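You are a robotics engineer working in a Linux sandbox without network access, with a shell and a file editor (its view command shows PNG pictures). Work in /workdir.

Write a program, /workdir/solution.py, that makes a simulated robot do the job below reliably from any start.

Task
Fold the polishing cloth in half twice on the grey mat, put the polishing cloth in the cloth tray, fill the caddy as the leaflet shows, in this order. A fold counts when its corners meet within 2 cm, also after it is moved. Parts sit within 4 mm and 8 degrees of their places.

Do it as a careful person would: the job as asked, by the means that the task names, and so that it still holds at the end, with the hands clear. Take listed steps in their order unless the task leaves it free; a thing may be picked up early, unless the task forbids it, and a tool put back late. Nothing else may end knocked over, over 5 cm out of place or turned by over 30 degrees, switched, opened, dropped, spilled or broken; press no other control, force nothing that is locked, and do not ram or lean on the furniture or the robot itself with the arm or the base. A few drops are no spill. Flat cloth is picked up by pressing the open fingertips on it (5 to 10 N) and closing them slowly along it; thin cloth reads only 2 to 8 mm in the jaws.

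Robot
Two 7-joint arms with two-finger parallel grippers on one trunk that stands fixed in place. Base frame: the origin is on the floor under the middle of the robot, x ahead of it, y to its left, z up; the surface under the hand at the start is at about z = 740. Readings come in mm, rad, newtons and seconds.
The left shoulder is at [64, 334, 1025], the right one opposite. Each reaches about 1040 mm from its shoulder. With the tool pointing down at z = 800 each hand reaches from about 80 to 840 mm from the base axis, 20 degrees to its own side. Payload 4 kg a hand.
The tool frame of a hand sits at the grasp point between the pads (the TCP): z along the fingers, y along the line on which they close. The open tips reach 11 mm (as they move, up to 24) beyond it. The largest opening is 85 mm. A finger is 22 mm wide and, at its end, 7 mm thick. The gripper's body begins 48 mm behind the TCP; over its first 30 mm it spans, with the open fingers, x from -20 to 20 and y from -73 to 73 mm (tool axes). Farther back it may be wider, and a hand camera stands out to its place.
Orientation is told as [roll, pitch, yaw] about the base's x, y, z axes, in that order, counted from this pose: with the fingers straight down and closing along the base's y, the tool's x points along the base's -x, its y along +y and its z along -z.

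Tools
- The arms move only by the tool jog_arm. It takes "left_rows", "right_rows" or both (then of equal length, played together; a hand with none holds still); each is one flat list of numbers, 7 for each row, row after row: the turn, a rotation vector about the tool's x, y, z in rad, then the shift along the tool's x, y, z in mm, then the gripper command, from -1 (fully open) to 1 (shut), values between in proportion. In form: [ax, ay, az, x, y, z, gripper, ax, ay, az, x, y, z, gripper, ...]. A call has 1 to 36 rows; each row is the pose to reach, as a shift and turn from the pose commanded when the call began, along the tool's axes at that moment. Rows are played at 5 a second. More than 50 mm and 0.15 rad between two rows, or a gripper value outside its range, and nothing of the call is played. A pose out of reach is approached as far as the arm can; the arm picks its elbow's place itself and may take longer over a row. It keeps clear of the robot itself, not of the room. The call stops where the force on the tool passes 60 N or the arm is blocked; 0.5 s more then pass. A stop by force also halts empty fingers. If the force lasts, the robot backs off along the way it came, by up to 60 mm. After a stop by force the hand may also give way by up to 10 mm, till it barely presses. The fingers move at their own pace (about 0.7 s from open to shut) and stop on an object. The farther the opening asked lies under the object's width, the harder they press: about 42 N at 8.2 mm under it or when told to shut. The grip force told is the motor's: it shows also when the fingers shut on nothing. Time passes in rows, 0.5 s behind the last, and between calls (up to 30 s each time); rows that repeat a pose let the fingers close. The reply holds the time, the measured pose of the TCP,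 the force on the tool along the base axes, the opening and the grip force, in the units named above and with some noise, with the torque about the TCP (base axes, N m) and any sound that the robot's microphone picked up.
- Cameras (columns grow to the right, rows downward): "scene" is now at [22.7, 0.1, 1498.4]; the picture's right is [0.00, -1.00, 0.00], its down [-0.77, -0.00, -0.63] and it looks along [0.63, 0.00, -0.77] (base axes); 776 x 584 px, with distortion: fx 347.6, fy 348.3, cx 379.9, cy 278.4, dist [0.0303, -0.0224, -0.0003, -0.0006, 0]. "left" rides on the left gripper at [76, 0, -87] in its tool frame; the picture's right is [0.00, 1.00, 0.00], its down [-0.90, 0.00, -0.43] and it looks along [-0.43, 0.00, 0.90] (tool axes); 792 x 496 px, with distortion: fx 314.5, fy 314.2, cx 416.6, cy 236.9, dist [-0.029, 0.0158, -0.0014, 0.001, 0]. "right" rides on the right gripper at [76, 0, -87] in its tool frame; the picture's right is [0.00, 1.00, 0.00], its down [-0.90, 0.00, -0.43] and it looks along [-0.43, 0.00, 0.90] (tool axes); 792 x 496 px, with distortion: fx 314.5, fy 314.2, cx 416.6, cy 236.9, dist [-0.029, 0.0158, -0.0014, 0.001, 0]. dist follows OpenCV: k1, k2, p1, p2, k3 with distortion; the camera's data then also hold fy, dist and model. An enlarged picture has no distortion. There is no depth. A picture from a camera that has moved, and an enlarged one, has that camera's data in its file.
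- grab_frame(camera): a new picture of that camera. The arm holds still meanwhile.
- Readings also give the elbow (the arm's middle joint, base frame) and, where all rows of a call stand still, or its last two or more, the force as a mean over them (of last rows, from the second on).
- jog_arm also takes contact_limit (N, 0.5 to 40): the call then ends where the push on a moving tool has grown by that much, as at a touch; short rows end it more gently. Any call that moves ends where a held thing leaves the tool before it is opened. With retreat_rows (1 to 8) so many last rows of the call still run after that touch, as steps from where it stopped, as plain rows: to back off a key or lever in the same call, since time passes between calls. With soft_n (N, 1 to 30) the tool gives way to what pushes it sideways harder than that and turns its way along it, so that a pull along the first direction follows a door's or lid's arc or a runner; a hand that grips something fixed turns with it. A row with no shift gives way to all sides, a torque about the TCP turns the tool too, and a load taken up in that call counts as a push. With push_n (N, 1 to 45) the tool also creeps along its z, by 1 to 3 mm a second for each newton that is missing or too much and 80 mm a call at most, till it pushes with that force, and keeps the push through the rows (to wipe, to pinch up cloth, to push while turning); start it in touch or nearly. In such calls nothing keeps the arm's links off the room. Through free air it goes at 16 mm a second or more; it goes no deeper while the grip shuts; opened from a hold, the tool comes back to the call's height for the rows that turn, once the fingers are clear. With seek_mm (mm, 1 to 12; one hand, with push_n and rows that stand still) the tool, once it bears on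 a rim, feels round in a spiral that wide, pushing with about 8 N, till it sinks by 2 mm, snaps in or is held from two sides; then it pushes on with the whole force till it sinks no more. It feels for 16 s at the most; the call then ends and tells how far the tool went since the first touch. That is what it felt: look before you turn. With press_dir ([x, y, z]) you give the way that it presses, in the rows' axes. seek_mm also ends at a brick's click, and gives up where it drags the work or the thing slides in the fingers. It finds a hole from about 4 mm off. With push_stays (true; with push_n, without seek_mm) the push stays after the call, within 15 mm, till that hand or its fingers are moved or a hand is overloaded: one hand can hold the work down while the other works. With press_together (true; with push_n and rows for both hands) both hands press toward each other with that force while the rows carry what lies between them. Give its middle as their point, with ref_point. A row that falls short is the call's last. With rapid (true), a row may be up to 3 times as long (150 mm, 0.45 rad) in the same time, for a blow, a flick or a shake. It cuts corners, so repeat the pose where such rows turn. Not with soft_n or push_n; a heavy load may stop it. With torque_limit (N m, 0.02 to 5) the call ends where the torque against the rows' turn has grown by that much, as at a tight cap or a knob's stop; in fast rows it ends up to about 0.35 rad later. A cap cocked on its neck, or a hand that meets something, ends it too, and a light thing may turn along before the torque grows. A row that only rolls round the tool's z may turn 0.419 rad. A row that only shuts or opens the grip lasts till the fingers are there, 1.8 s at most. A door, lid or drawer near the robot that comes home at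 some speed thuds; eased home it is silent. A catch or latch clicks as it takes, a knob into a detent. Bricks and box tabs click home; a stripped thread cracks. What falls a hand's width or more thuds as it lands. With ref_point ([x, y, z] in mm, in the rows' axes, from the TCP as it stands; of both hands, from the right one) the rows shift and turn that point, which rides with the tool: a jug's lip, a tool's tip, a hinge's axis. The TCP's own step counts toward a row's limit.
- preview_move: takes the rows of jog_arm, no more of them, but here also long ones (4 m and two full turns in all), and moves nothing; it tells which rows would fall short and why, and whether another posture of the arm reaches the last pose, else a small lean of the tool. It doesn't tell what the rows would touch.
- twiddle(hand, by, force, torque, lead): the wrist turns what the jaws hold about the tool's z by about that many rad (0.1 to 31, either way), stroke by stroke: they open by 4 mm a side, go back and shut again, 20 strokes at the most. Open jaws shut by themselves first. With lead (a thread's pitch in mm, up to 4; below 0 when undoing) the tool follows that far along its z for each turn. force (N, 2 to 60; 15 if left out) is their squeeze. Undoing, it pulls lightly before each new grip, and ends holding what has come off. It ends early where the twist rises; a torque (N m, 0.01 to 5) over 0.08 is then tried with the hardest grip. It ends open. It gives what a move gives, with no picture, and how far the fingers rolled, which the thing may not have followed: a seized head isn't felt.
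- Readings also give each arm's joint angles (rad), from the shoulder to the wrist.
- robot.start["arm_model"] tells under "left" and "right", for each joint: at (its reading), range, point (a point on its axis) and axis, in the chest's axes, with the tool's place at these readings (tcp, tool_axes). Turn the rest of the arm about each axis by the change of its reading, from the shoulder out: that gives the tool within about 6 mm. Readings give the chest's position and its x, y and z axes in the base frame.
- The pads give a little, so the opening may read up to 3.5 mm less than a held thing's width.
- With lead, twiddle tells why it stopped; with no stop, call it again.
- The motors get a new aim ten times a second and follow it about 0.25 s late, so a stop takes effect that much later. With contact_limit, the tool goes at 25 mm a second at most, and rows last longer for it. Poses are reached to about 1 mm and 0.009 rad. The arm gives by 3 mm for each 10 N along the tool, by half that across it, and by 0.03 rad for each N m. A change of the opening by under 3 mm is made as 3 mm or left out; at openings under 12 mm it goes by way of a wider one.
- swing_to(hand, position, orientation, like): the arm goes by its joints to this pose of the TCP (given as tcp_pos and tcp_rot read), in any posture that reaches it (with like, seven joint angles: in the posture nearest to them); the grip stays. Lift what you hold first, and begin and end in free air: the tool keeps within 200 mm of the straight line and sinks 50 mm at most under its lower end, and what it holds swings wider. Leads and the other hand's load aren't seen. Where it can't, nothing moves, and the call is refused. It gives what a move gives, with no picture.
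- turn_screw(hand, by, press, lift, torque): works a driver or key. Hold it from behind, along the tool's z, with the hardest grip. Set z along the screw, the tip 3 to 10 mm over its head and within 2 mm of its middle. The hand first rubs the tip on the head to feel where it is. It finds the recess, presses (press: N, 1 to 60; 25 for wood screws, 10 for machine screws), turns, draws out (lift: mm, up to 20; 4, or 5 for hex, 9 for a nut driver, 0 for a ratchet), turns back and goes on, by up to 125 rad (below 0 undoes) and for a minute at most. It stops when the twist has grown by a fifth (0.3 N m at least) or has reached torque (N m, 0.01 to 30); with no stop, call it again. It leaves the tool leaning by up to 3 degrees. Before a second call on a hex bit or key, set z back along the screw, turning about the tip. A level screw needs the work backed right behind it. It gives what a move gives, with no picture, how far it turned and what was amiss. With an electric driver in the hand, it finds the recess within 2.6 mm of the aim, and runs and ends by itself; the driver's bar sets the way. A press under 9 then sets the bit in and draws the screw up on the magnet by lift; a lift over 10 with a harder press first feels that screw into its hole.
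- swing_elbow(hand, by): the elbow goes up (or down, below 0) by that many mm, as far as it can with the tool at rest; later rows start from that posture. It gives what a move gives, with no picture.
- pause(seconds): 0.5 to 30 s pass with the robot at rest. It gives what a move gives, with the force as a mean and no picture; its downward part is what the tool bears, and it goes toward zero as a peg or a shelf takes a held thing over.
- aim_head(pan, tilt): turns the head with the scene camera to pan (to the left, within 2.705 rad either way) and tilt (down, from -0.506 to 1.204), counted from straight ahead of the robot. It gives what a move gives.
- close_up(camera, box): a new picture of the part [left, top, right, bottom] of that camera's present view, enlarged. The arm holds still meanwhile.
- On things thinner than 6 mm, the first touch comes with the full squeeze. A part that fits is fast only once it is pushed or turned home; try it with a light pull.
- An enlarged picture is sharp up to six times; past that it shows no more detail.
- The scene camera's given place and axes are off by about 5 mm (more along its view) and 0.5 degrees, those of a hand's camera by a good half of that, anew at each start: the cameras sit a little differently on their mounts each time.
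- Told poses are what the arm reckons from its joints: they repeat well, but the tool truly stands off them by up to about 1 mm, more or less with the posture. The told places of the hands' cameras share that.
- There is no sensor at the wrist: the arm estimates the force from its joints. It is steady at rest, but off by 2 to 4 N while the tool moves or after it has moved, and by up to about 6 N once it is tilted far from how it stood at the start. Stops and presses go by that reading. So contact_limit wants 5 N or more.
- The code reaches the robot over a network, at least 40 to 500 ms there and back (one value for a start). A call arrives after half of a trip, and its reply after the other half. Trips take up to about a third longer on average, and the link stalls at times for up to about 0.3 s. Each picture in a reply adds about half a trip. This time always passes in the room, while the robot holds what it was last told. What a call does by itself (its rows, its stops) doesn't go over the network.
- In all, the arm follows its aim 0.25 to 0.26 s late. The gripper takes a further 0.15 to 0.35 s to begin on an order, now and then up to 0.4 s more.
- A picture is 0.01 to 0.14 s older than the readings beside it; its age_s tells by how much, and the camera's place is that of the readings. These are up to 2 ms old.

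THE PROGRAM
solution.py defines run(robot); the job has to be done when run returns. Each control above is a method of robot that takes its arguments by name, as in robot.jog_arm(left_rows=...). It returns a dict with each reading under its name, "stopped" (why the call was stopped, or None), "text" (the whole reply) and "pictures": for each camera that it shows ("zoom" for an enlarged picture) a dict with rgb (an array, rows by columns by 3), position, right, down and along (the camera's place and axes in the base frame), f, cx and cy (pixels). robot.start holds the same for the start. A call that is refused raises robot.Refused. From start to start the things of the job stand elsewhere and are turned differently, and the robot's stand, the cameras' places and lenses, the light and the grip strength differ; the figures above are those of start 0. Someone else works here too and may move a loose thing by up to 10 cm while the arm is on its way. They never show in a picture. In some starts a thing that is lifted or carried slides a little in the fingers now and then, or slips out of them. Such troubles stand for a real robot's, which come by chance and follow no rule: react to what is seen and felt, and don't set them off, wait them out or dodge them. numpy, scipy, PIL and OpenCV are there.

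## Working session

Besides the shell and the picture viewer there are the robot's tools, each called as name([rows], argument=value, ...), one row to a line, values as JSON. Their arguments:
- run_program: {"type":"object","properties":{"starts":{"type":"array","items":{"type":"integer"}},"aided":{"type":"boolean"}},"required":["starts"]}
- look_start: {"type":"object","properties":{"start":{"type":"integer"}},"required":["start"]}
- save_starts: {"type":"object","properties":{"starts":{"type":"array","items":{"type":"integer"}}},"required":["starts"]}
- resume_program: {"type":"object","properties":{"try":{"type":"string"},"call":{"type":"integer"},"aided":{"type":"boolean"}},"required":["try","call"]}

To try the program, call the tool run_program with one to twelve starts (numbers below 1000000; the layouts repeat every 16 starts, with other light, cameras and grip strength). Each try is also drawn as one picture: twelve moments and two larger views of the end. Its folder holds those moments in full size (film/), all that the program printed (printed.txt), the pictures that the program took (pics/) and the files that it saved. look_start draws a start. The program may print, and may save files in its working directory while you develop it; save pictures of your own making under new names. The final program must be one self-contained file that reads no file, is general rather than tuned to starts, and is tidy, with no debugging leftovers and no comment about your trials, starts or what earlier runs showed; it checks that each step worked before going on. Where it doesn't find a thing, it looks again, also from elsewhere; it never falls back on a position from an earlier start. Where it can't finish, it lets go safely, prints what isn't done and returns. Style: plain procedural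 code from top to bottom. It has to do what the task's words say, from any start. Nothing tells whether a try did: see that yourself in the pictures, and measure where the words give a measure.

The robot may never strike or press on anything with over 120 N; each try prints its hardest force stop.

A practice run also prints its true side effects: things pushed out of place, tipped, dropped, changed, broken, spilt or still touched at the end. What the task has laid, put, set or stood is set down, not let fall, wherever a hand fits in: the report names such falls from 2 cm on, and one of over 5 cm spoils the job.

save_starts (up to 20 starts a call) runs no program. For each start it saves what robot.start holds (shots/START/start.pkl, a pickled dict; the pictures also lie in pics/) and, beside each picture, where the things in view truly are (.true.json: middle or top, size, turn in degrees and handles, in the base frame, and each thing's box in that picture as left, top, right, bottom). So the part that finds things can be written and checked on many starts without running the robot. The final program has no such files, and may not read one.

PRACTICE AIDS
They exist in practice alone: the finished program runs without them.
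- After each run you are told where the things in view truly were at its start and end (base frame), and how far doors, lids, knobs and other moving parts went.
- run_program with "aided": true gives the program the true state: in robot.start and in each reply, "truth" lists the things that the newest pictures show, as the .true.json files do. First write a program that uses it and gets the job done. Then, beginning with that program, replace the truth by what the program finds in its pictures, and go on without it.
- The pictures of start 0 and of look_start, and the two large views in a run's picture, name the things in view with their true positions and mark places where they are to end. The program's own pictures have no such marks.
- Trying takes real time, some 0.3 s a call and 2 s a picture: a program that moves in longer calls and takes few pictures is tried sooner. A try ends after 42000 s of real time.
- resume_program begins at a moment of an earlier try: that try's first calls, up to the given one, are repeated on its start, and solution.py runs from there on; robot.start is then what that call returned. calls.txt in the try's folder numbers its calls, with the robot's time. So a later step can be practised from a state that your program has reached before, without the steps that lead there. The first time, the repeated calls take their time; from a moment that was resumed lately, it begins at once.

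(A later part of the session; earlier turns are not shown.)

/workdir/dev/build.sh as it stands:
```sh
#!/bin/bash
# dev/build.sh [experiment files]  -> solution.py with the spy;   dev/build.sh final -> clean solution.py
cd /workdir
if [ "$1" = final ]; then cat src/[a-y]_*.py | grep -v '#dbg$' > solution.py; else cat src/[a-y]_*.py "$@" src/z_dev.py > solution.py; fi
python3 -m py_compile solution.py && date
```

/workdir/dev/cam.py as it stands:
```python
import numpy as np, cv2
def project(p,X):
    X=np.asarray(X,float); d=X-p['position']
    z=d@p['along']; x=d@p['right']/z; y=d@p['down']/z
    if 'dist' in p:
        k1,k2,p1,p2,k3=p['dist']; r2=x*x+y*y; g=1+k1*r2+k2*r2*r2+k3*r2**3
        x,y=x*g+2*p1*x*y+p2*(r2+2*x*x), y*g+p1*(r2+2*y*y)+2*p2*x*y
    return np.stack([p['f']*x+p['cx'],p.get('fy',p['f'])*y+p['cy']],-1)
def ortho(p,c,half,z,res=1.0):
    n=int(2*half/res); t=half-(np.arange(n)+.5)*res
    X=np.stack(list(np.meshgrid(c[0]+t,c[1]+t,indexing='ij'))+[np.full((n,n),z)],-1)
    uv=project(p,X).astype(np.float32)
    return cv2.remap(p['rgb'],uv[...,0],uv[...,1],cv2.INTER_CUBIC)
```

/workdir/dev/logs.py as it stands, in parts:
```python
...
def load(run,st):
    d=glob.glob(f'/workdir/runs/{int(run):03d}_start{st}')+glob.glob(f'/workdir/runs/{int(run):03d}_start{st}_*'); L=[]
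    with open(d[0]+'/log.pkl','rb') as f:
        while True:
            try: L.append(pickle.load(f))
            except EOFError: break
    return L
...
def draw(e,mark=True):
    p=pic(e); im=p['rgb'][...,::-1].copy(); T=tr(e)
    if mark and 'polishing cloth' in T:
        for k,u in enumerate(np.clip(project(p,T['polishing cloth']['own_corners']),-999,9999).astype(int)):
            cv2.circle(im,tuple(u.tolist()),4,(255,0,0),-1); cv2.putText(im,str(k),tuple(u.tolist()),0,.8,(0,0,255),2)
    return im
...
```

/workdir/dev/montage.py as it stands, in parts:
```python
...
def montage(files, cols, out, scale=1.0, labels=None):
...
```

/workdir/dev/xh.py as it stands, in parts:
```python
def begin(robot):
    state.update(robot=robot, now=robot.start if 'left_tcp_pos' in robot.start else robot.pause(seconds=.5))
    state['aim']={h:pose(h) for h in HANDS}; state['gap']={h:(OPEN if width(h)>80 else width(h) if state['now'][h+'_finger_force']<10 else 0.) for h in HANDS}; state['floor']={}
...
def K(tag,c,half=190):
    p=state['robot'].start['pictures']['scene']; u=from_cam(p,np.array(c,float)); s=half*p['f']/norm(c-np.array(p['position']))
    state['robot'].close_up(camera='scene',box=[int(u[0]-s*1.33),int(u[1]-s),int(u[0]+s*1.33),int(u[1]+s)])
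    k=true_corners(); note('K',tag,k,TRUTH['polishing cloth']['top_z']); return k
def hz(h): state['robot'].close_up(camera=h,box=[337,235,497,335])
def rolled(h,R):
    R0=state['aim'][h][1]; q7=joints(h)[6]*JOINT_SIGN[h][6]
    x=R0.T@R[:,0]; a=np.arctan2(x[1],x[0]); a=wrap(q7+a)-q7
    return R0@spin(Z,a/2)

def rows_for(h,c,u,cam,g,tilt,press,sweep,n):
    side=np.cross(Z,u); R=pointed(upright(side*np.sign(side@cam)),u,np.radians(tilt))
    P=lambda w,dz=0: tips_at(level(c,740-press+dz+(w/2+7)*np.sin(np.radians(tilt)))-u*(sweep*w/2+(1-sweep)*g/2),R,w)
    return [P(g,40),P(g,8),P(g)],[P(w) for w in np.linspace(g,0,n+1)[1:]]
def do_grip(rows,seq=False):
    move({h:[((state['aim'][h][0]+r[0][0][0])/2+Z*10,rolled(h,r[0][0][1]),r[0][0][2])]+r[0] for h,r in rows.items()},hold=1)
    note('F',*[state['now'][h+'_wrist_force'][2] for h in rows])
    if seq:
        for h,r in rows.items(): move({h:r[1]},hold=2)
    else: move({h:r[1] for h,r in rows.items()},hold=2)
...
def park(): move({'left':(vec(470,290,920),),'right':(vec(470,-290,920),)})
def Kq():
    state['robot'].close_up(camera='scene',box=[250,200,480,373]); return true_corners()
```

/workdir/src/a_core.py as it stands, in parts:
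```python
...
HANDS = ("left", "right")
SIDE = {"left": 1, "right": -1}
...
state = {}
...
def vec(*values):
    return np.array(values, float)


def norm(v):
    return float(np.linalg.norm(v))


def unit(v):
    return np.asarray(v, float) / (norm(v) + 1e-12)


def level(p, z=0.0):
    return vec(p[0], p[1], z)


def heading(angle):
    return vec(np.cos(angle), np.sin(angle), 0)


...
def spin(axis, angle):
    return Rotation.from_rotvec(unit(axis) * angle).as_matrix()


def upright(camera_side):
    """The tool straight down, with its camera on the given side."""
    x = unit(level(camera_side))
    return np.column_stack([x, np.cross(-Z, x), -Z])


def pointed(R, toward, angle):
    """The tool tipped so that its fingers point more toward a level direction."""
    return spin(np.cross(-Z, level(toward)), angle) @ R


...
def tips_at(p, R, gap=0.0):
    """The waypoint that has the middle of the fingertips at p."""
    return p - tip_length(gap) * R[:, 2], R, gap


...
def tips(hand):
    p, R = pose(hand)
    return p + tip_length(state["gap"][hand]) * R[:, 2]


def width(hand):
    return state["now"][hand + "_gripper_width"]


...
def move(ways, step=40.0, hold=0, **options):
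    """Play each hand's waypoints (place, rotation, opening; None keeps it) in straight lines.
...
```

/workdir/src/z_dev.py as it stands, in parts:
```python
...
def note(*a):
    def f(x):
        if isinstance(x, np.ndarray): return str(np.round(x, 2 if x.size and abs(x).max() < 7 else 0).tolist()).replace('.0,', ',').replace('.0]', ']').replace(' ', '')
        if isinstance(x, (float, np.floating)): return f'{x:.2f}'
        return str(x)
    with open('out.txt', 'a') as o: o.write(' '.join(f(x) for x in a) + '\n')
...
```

```bash
cd /workdir && grep -h "^S\|^K" runs/009_start5/out.txt | tr -d "'" | cut -c1-90; python3 - <<'E'
import sys; sys.path.insert(0,'/workdir/dev')
from logs import *
P=[e for e in load(9,5) if 'pic' in e and e['who'].startswith('hz')]
ims=[draw(P[t*16+2*j+h],False)[:, 130:660] for t in (0,1) for h in (0,1) for j in (0,1,2,3,4,6,7)]
montage(ims,7,'/workdir/view/a.png',.5)
E
```

```text
K [[453,164,741],[444,-151,744],[746,-157,755],[750,137,754]]
S down (l, 41.1, 4.8, [0. 0. 1.]) (r, 40.8, 9.0, [0. 0. 4.]) [[746,-157,755],[750,137,754]
S close (l, 25.2, 8.1, [3. 0. 1.]) (r, 27.5, 8.2, [1. 0. 4.]) [[746,-157,755],[750,137,754
S close (l, 20.1, 8.2, [ 9. -1.  1.]) (r, 17.2, 10.0, [10.  0.  9.]) [[746,-157,755],[750,
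S close (l, 12.1, 9.0, [14. -1.  1.]) (r, 12.4, 7.2, [21. -0.  8.]) [[746,-157,755],[750,1
S close (l, 6.5, 10.4, [23. -1.  1.]) (r, 5.3, 8.7, [23. -0.  7.]) [[746,-157,755],[750,13
S close (l, 2.0, 9.5, [27. -1.  1.]) (r, 2.0, 8.9, [26.  0.  8.]) [[746,-157,755],[749,138
S open (l, 13.6, 2.0, [19. -0.  1.]) (r, 13.6, 1.6, [20.  1. 10.]) [[746,-157,755],[749,13
S up (l, 39.6, 0.6, [7. 0. 1.]) (r, 40.0, 0.2, [11.  1.  9.]) [[746,-157,755],[749,138,754
K [[458,159,741],[451,-143,749],[746,-157,755],[749,138,754]]
S down (l, 49.1, 6.4, [-1.  1.  1.]) (r, 49.1, 8.2, [0. 0. 9.]) [[746,-157,755],[749,138,7
S close (l, 33.2, 10.0, [6. 0. 1.]) (r, 30.8, 11.0, [ 7.  0. 10.]) [[746,-157,755],[749,13
S close (l, 24.5, 9.7, [14.  0.  1.]) (r, 23.6, 10.4, [13. -0. 10.]) [[746,-157,755],[749,
S close (l, 14.5, 12.6, [22. -0.  5.]) (r, 16.3, 8.8, [22. -0. 10.]) [[746,-157,755],[749,
S close (l, 7.1, 9.4, [29. -1.  9.]) (r, 7.1, 11.5, [31. -1. 10.]) [[746,-157,755],[749,13
S close (l, 2.0, 9.4, [35. -1.  8.]) (r, 2.4, 13.0, [33. -1. 10.]) [[746,-157,755],[749,13
S open (l, 14.5, 2.9, [28. -2.  9.]) (r, 13.6, 4.6, [28. -1. 12.]) [[746,-157,755],[749,13
S up (l, 40.5, -1.5, [-3. -0.  1.]) (r, 39.6, -1.4, [8. 2. 8.]) [[746,-157,755],[749,138,7
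```

View /workdir/view/a.png

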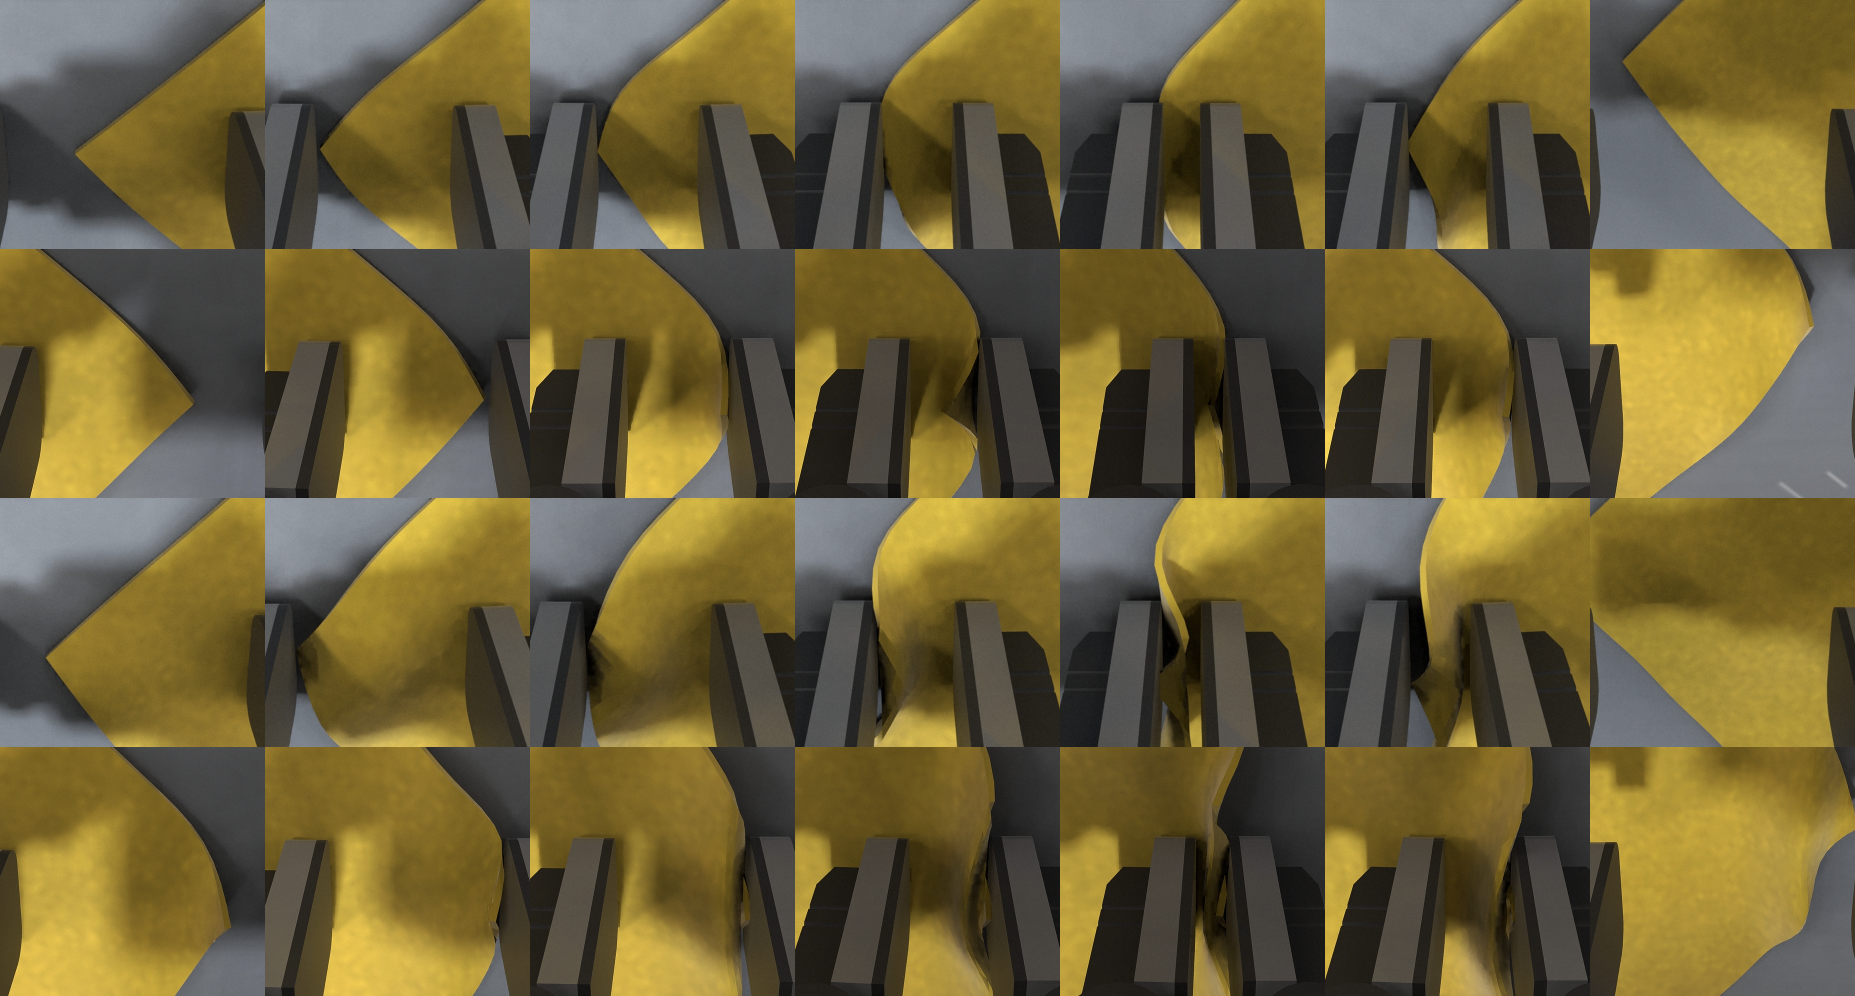

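```bash
cd /workdir
cat >> dev/xh.py <<'E'
def axes(k,i,j):
    e=unit(level(k[i]-k[j])); f=np.cross(e,Z); return e,f,{'left':unit(f-e),'right':unit(f+e)}
def R_of(h,yaw,inward,fwd):
    s=SIDE[h]; return pointed(pointed(upright(heading(s*(np.pi/2-yaw))),-s*Y,inward),X,fwd)
def both(pts,w,yc=0,**kw): return move({h:[tips_at(vec(x,yc+SIDE[h]*(w+dw),z),R_of(h,*r)) for x,z,dw,r in pts] for h in HANDS},**kw)
def rel(outs):
    move({h:(state['aim'][h][0]+Z*3,None,24) for h in outs},hold=1)
    move({h:[(state['aim'][h][0]+o*4+Z*25,None,36),(state['aim'][h][0]+o*10+Z*70,)] for h,o in outs.items()},step=20)
def pat(h,p,L,slide=None,press=1.5,cam=None):
    R=upright(SIDE[h]*Y if cam is None else cam); P=lambda q,z:tips_at(level(q,z),R,0.); z=740+1.0*L-press
    move({h:[((state['aim'][h][0]+P(p,800)[0])/2,rolled(h,R),0.),P(p,790),P(p,760),P(p,z)]},hold=2); F=state['now'][h+'_wrist_force'][2]
    q=p
    if slide is not None: q=p+slide; move({h:P(q,z)},step=5,hold=1)
    move({h:[P(q,760),P(q,830)]}); return F
sp=lambda k:round(max(norm(p-q) for p in k for q in k))
E
cat > dev/e8.py <<'E'
def experiment(robot):
    begin(robot); k=Kq(); il,ir,ml,mr=0,1,3,2; F=403
    e,f,d=axes(k,il,ir)
    note('pat',pat('left',k[3]+unit(-f-e)*6,1),pat('right',k[2]+unit(-f+e)*10,1,unit(f-e)*6)); k=Kq(); note('K',k)
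    a=32
    do_grip({h:rows_for(h,level(k[i])+a*d[h],d[h],X,a+12,0,2,1,6) for h,i in zip(HANDS,(il,ir))})
    o=a*.707; w=157.5-o+3; H=(0,.6,.15); M=(0.2,.3,.1)
    if not both([(F+130,830,-5,M),(F+150,1000,-5,H),(F+100,1075,0,H),(F+25,1075,0,H)],w,hold=6): return
    K('hang',vec(F,0,920),230); note('tension',state['now']['left_wrist_force'],state['now']['right_wrist_force'])
    both([(F+25,1038,0,H),(F+130,945,0,H),(F+270,820,0,M),(F+325,775,0,M)],w,step=30)
    k=K('laid',vec(F+120,0,740),200)
    e,f,d=axes(k,ml,mr); mid=level(k[ml]+k[mr])/2; ways={}
    for h in HANDS:
        s=SIDE[h]; Rend=pointed(upright(np.cross(Z,d[h])*s),d[h],.6); R0=state['aim'][h][1]; rv=Rotation.from_matrix(Rend@R0.T).as_rotvec()
        ways[h]=[tips_at(mid+f*x+s*e*w+Z*(740+z),Rotation.from_rotvec(rv*t).as_matrix()@R0) for x,z,t in ((240,75,0),(190,105,.1),(140,110,.3),(80,80,.6),(o+10,35,.9),(o-4,10,1))]
    move(ways,step=30,hold=1); k=K('held',vec(F+110,0,740),170); rel({h:-d[h] for h in HANDS}); park()
    def E1(t): 
        k=K(t,vec(F+110,0,740),170); note('E1',t,k[il]-k[ml],k[ir]-k[mr]); return k
    k=E1('fold1')
    note('pat',pat('left',k[il]+d['left']*8,2),pat('right',k[ir]+d['right']*8,2)); k=E1('patted')
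    note('slide',pat('left',k[il]+d['left']*20,2,level(k[ml]-k[il]),1),pat('right',k[ir]+d['right']*20,2,level(k[mr]-k[ir]),1)); park(); k=E1('slid')
    a2=30; e,f,d=axes(k,ml,mr); dd=d['left']; tip=level(k[il]+k[ml])/2; goal=level(k[ir]+k[mr])/2; o2=a2*.707
    do_grip({'right':rows_for('right',tip+a2*dd,dd,X,a2+16,3,2.5,1,6)}); hz('right')
    Rn=state['aim']['right'][1]; move({'right':tips_at(tips('right')+Z*4,pointed(Rn,X,.35))})
    do_grip({'left':rows_for('left',tip+f*138-e*28,-e,X,42,2,2,1,5)})
    note('W',width('left'),width('right')); Rf=state['aim']['left'][1]
    ways={h:[] for h in HANDS}; span=norm(goal-tip)+3
    for t,z in ((.1,35),(.3,90),(.5,115),(.7,88),(.88,35),(1,13)):
        ways['right'].append(tips_at(tip+f*(o2-3*t)-e*(o2+(span-2*o2)*t)+Z*(740+z),pointed(pointed(spin(Z,-np.pi/2*t)@Rn,X,.35),e,.35*t*t)))
        ways['left'].append(tips_at(tip+f*(136-3*np.sin(np.pi*t))-e*(28+(span-56)*t)+Z*(740+z),pointed(Rf,-e,-.1*t)))
    move(ways,step=30,hold=1); rel({'left':-e,'right':-d['right']}); park()
    def E2(t,c=vec(F+110,-70,740)):
        k=K(t,c,130); note('E2',t,sp(k),k[[mr,ir,il,ml]]-level(k.mean(0),740)); return k
    k=E2('fold2'); note('pat',pat('right',k[ml]+d['right']*8,4)); park(); k=E2('patted')
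    note('slide',pat('right',k[ml]+d['right']*20,4,level((k[mr]+k[ir])/2-k[ml]),0)); park(); k=E2('slid')
    if sp(k)>60: return
    dd=d['right']; tip=level(k.mean(0))
    do_grip({'right':rows_for('right',tip+a2*dd,dd,-Y,a2+20,5,2.5,1,6)}); hz('right')
    Rn=state['aim']['right'][1]; move({'right':tips_at(tips('right')+Z*4,pointed(Rn,Y,.2))})
    do_grip({'left':rows_for('left',tip+e*135+f*28,f,Y,46,4,2.5,1,6)})
    note('W',width('left'),width('right'))
    T=vec(618,300,744); w=(135-o2)/2-1; mid=(tips('left')+tips('right'))/2; Rs={'left':pointed(upright(Y),X,.3),'right':pointed(upright(heading(-np.pi/4)),X+Y,.65)}
    def carry(pts,**kw): move({h:[tips_at(p+SIDE[h]*w*Y,Rs[h]) for p in pts] for h in HANDS},**kw)
    carry([mid+vec(40,0,50),mid+vec(90,0,185)],step=30,hold=1)
    E2('lift3')
    carry([T+vec(75,8,185)],hold=4); carry([T+vec(75,8,138),T+vec(-58,8,14)],step=25,hold=1)
    rel({'left':-X,'right':-unit(X+Y)}); move({'left':(vec(470,480,920),),'right':(vec(470,-100,920),upright(-Y))})
    k=E2('tray',T); note('pat',pat('left',k[ml]+unit(X+Y)*8,8)); move({'left':(vec(470,480,920),)}); E2('patted',T)
E
dev/build.sh dev/xh.py dev/e8.py
```

```text
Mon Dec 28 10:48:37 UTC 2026
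```

resume_program(try="008_start5", call=16, aided=true)

```text
start 5: the program ran to its end; ended at 63 s after 10 calls; force stops 0; side effects: cl cloth is still touched; picture: runs/010_start5/film.png
truly, at the start (base frame, mm): polishing cloth middle [625.0, -4.0, 758.0], its own corners [[704.0, 17.0, 750.0], [672.0, -60.0, 741.0], [512.0, -16.0, 741.0], [623.0, 120.0, 741.0]], 24% lying open; grey mat top [748.0, -35.0, 740.0], turned -90.0 degrees; tray top [618.0, 300.0, 744.0], turned -90.0 degrees; four-hole caddy middle [684.0, -239.0, 754.0], turned -132.0 degrees; cleaner bottle middle [594.0, -427.0, 796.0], turned -114.0 degrees; dust blower middle [781.0, -407.0, 804.0], turned -48.0 degrees; swab tube middle [467.0, -383.0, 782.0], turned 51.0 degrees; lens brush middle [528.0, -268.0, 748.0], turned 121.0 degrees; cloth tray middle [618.0, 300.0, 751.0], turned -90.0 degrees
truly, at the end (base frame, mm): polishing cloth middle [424.0, -5.0, 937.0], its own corners [[428.0, 136.0, 1073.0], [427.0, -141.0, 1079.0], [422.0, -166.0, 784.0], [423.0, 136.0, 796.0]], 10% lying open; grey mat top [748.0, -35.0, 740.0], turned -90.0 degrees; tray top [618.0, 300.0, 744.0], turned -90.0 degrees; four-hole caddy middle [684.0, -239.0, 754.0], turned -132.0 degrees; cleaner bottle middle [594.0, -427.0, 796.0], turned -114.0 degrees; swab tube middle [467.0, -383.0, 782.0], turned 51.0 degrees; lens brush middle [528.0, -268.0, 748.0], turned 121.0 degrees; cloth tray middle [618.0, 300.0, 751.0], turned -90.0 degrees
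call last):
  File "solution.py", line 320, in run
    try: (globals().get('experiment') or main_run)(Spy(robot))
         ~~~~~~~~~~~~~~~~~~~~~~~~~~~~~~~~~~~~~~~~~^^^^^^^^^^^^
  File "solution.py", line 236, in experiment
    K('hang',vec(F,0,920),230); note('tension',state['now']['left_wrist_force'],state['now']['right_wrist_force'])
    ~^^^^^^^^^^^^^^^^^^^^^^^^^
  File "solution.py", line 182, in K
    p=state['robot'].start['pictures']['scene']; u=from_cam(p,np.array(c,float)); s=half*p['f']/norm(c-np.array(p['position']))
      ~~~~~~~~~~~~~~~~~~~~~~~~~~~~~~~~^^^^^^^^^
KeyError: 'scene'
```

```bash
cd /workdir && grep -h "^E\|^pat\|^slide\|^W\|^K \[\|K laid\|K held\|^tens\|stop\|reach" runs/010_start5/out.txt | cut -c1-250; python3 dev/logs.py 10 5 .45 5 "^K<|^hz"
```

```text
pat 5.40 4.00
K [[453,164,741],[444,-151,743],[755,-160,749],[749,136,751]]Traceback (most recent call last):
  File "/workdir/dev/logs.py", line 31, in <module>
    montage(ims,int(sys.argv[4]),'/workdir/view/a.png',float(sys.argv[3]),lab); print(len(ims))
    ~~~~~~~^^^^^^^^^^^^^^^^^^^^^^^^^^^^^^^^^^^^^^^^^^^^^^^^^^^^^^^^^^^^^^^^^^^
  File "/workdir/dev/montage.py", line 4, in montage
    h=max(i.shape[0] for i in ims); w=max(i.shape[1] for i in ims)
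ValueError: max() iterable argument is empty
```

View /workdir/view/a.png

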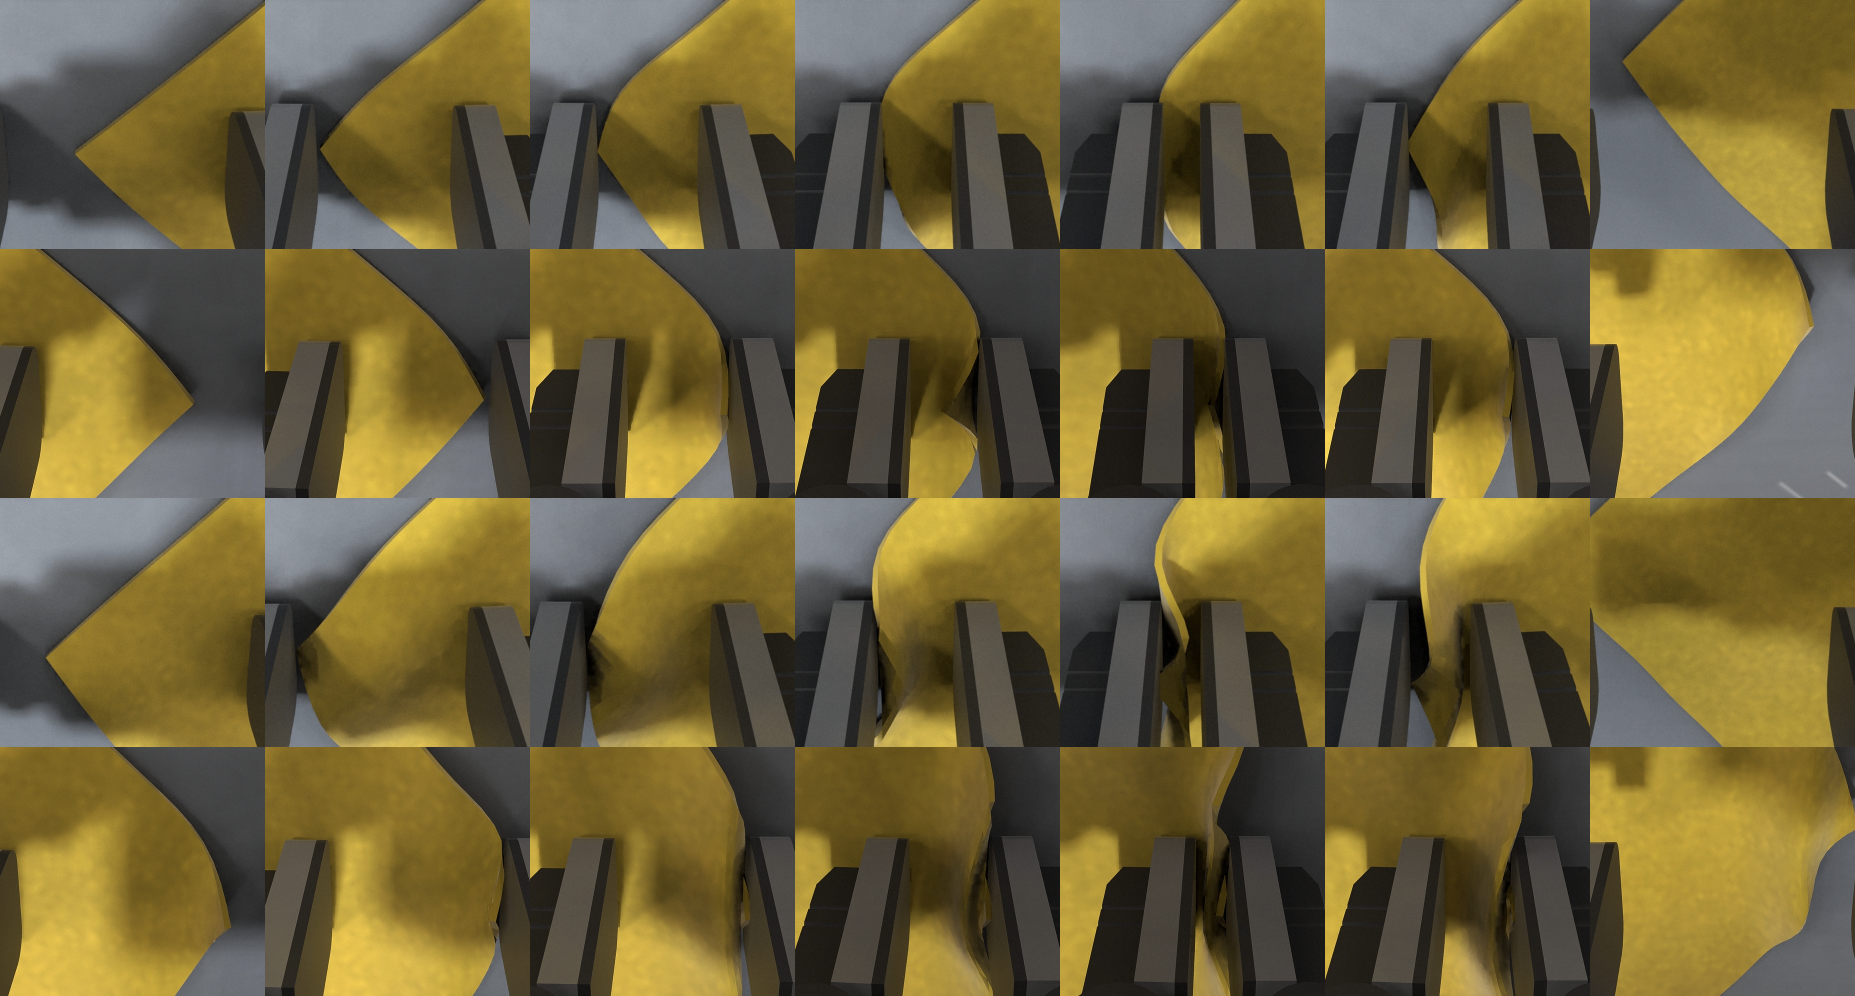

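```bash
cd /workdir && python3 - <<'E'
s=open('dev/xh.py').read()
s=s.replace("p=state['robot'].start['pictures']['scene'];","p=state['sp']=state.get('sp') or state['robot'].grab_frame(camera='scene')['pictures']['scene'];")
open('dev/xh.py','w').write(s)
E
dev/build.sh dev/xh.py dev/e8.py
```

```text
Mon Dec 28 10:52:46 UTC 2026
```

resume_program(try="008_start5", call=16, aided=true)

```text
start 5: the program ran to its end; ended at 177 s after 71 calls; force stops 0; side effects: pressed on wallx+ with the arm or base; picture: runs/011_start5/film.png
truly, at the start (base frame, mm): polishing cloth middle [625.0, -4.0, 758.0], its own corners [[704.0, 17.0, 750.0], [672.0, -60.0, 741.0], [512.0, -16.0, 741.0], [623.0, 120.0, 741.0]], 24% lying open; grey mat top [748.0, -35.0, 740.0], turned -90.0 degrees; tray top [618.0, 300.0, 744.0], turned -90.0 degrees; four-hole caddy middle [684.0, -239.0, 754.0], turned -132.0 degrees; cleaner bottle middle [594.0, -427.0, 796.0], turned -114.0 degrees; dust blower middle [781.0, -407.0, 804.0], turned -48.0 degrees; swab tube middle [467.0, -383.0, 782.0], turned 51.0 degrees; lens brush middle [528.0, -268.0, 748.0], turned 121.0 degrees; cloth tray middle [618.0, 300.0, 751.0], turned -90.0 degrees
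truly, at the end (base frame, mm): polishing cloth middle [626.0, 321.0, 759.0], its own corners [[550.0, 217.0, 747.0], [660.0, 373.0, 750.0], [630.0, 361.0, 745.0], [540.0, 235.0, 755.0]], 30% lying open; grey mat top [748.0, -35.0, 740.0], turned -90.0 degrees; tray top [618.0, 300.0, 744.0], turned -90.0 degrees; four-hole caddy middle [684.0, -239.0, 754.0], turned -132.0 degrees; swab tube middle [467.0, -383.0, 782.0], turned 51.0 degrees; lens brush middle [528.0, -268.0, 748.0], turned 121.0 degrees; scrap tray middle [688.0, 530.0, 754.0], turned -90.0 degrees; cloth tray middle [618.0, 300.0, 751.0], turned -90.0 degrees; game controller middle [624.0, 735.0, 751.0], turned -90.0 degrees; controller faceplate middle [648.0, 735.0, 761.0], turned -90.0 degrees; new thumb stick middle [645.0, 758.0, 766.0], turned -90.0 degrees; caddy leaflet middle [913.0, -127.0, 873.0], turned -94.0 degrees
```

```bash
cd /workdir && grep -h "^E\|^pat\|^slide\|^W\|^K \[\|K laid\|K held\|^tens\|stop\|reach" runs/011_start5/out.txt | cut -c1-250; python3 dev/logs.py 11 5 .42 5 "^K<.*scene|^hz"
```

```text
pat 5.40 4.00
K [[453,164,741],[444,-151,743],[755,-160,749],[749,136,751]]
tension [-2.2, -1.2, -1.9] [-0.9, 1.4, 0.4]
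K laid [[728,137,773],[727,-140,779],[460,-172,741],[454,142,741]] 789.00
K held [[475,123,748],[477,-156,754],[457,-173,741],[460,142,741]] 758.00
E1 fold1 [16,-13,2] [12,9,7]
pat 6.10 7.40
E1 patted [16,-6,3] [7,4,6]
slide 5.60 5.80
E1 slid [-6,0,0] [-1,4,7]
W 3.60 3.60
#42 [122 808] jog_a rel<experiment |l [588.1,-152.4,827.2] F[1,-3,-1] w35.5 e[363,46,1093] j0.29 |r [459.1,-165.2,832.7] F[-2,1,-1] w36.4 e[258,-344,1396] j0.27 left hand out of reach,approached as far as the arm can: row 4 (row 4: joint 4 at its end
E2 fold2 32 [[-6,-7,1],[-6,-2,9],[-1,-1,32],[13,9,19]]
pat 7.40
E2 patted 26 [[-2,-4,1],[-4,0,7],[-8,-6,17],[14,10,16]]
slide 4.00
E2 slid 22 [[6,2,1],[1,2,3],[-12,-8,9],[4,4,15]]
W 8.00 3.60
#60 [156 1109] jog_a carry<experiment |l [499.0,-39.4,806.1] F[1,0,-2] w3.2 e[145,-16,1249] j0.94 |r [492.2,-135.7,821.0] F[0,16,11] w3.6 e[324,-440,1334] j0.29 the right upper arm leant on something,up to 179 N hardest press of base,trunk or arm so 
E2 lift3 91 [[-27,-7,1],[-19,12,11],[22,1,66],[25,-7,76]]
#62 [160 1174] jog_a carry<experiment |l [687.0,358.9,949.0] F[-1,-6,-3] w3.2 e[334,206,1319] j0.94 |r [687.8,235.6,935.5] F[-1,5,1] w4.1 e[288,-47,1237] j1.16 the right upper arm leant on something,up to 39 N hardest press of base,trunk or arm so fa
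#63 [163 1214] jog_a carry<experiment |l [553.6,358.9,778.7] F[-1,-5,1] w3.2 e[334,223,1326] j0.51 |r [554.1,234.9,767.8] F[-1,4,2] w4.1 e[253,-27,1245] j1.12 hardest press of base,trunk or arm so far: 160 N stops so far: 1
#64 [165 1237] jog_a rel<experiment |l [553.6,359.8,781.4] F[1,-3,-1] w24.5 e[332,222,1327] j0.52 |r [553.7,231.6,770.0] F[-2,0,3] w24.5 e[251,-28,1247] j1.12 hardest press of base,trunk or arm so far: 160 N stops so far: 1
#65 [166 1249] jog_a rel<experiment |l [543.6,360.0,851.6] F[-1,-3,-2] w36.4 e[281,210,1362] j0.53 |r [547.9,225.1,838.5] F[0,0,0] w36.4 e[213,-38,1286] j1.09 hardest press of base,trunk or arm so far: 160 N stops so far: 1
#66 [169 1255] jog_a experiment |l [471.2,476.9,918.2] F[0,-4,-1] w36.4 e[231,279,1406] j0.48 |r [471.1,-108.2,913.5] F[-2,0,1] w36.4 e[190,-107,1357] j0.88 hardest press of base,trunk or arm so far: 160 N stops so far: 1
E2 tray 182 [[31,62,5],[61,74,10],[-41,-76,17],[-51,-60,27]]
#68 [173 1270] jog_a pat<experiment |l [555.0,239.5,770.7] F[-1,-3,5] w0.0 e[332,116,1264] j0.86 hardest press of base,trunk or arm so far: 160 N stops so far: 1
#69 [174 1281] jog_a pat<experiment |l [554.6,240.9,852.3] F[0,-1,-3] w0.0 e[299,128,1306] j0.92 hardest press of base,trunk or arm so far: 160 N stops so far: 1
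pat 4.70
#70 [176 1286] jog_a experiment |l [471.2,476.9,918.6] F[-1,-1,-1] w0.0 e[294,259,1367] j0.77 hardest press of base,trunk or arm so far: 160 N stops so far: 1
E2 patted 191 [[35,64,5],[65,76,10],[-45,-80,7],[-55,-62,15]]
15
```

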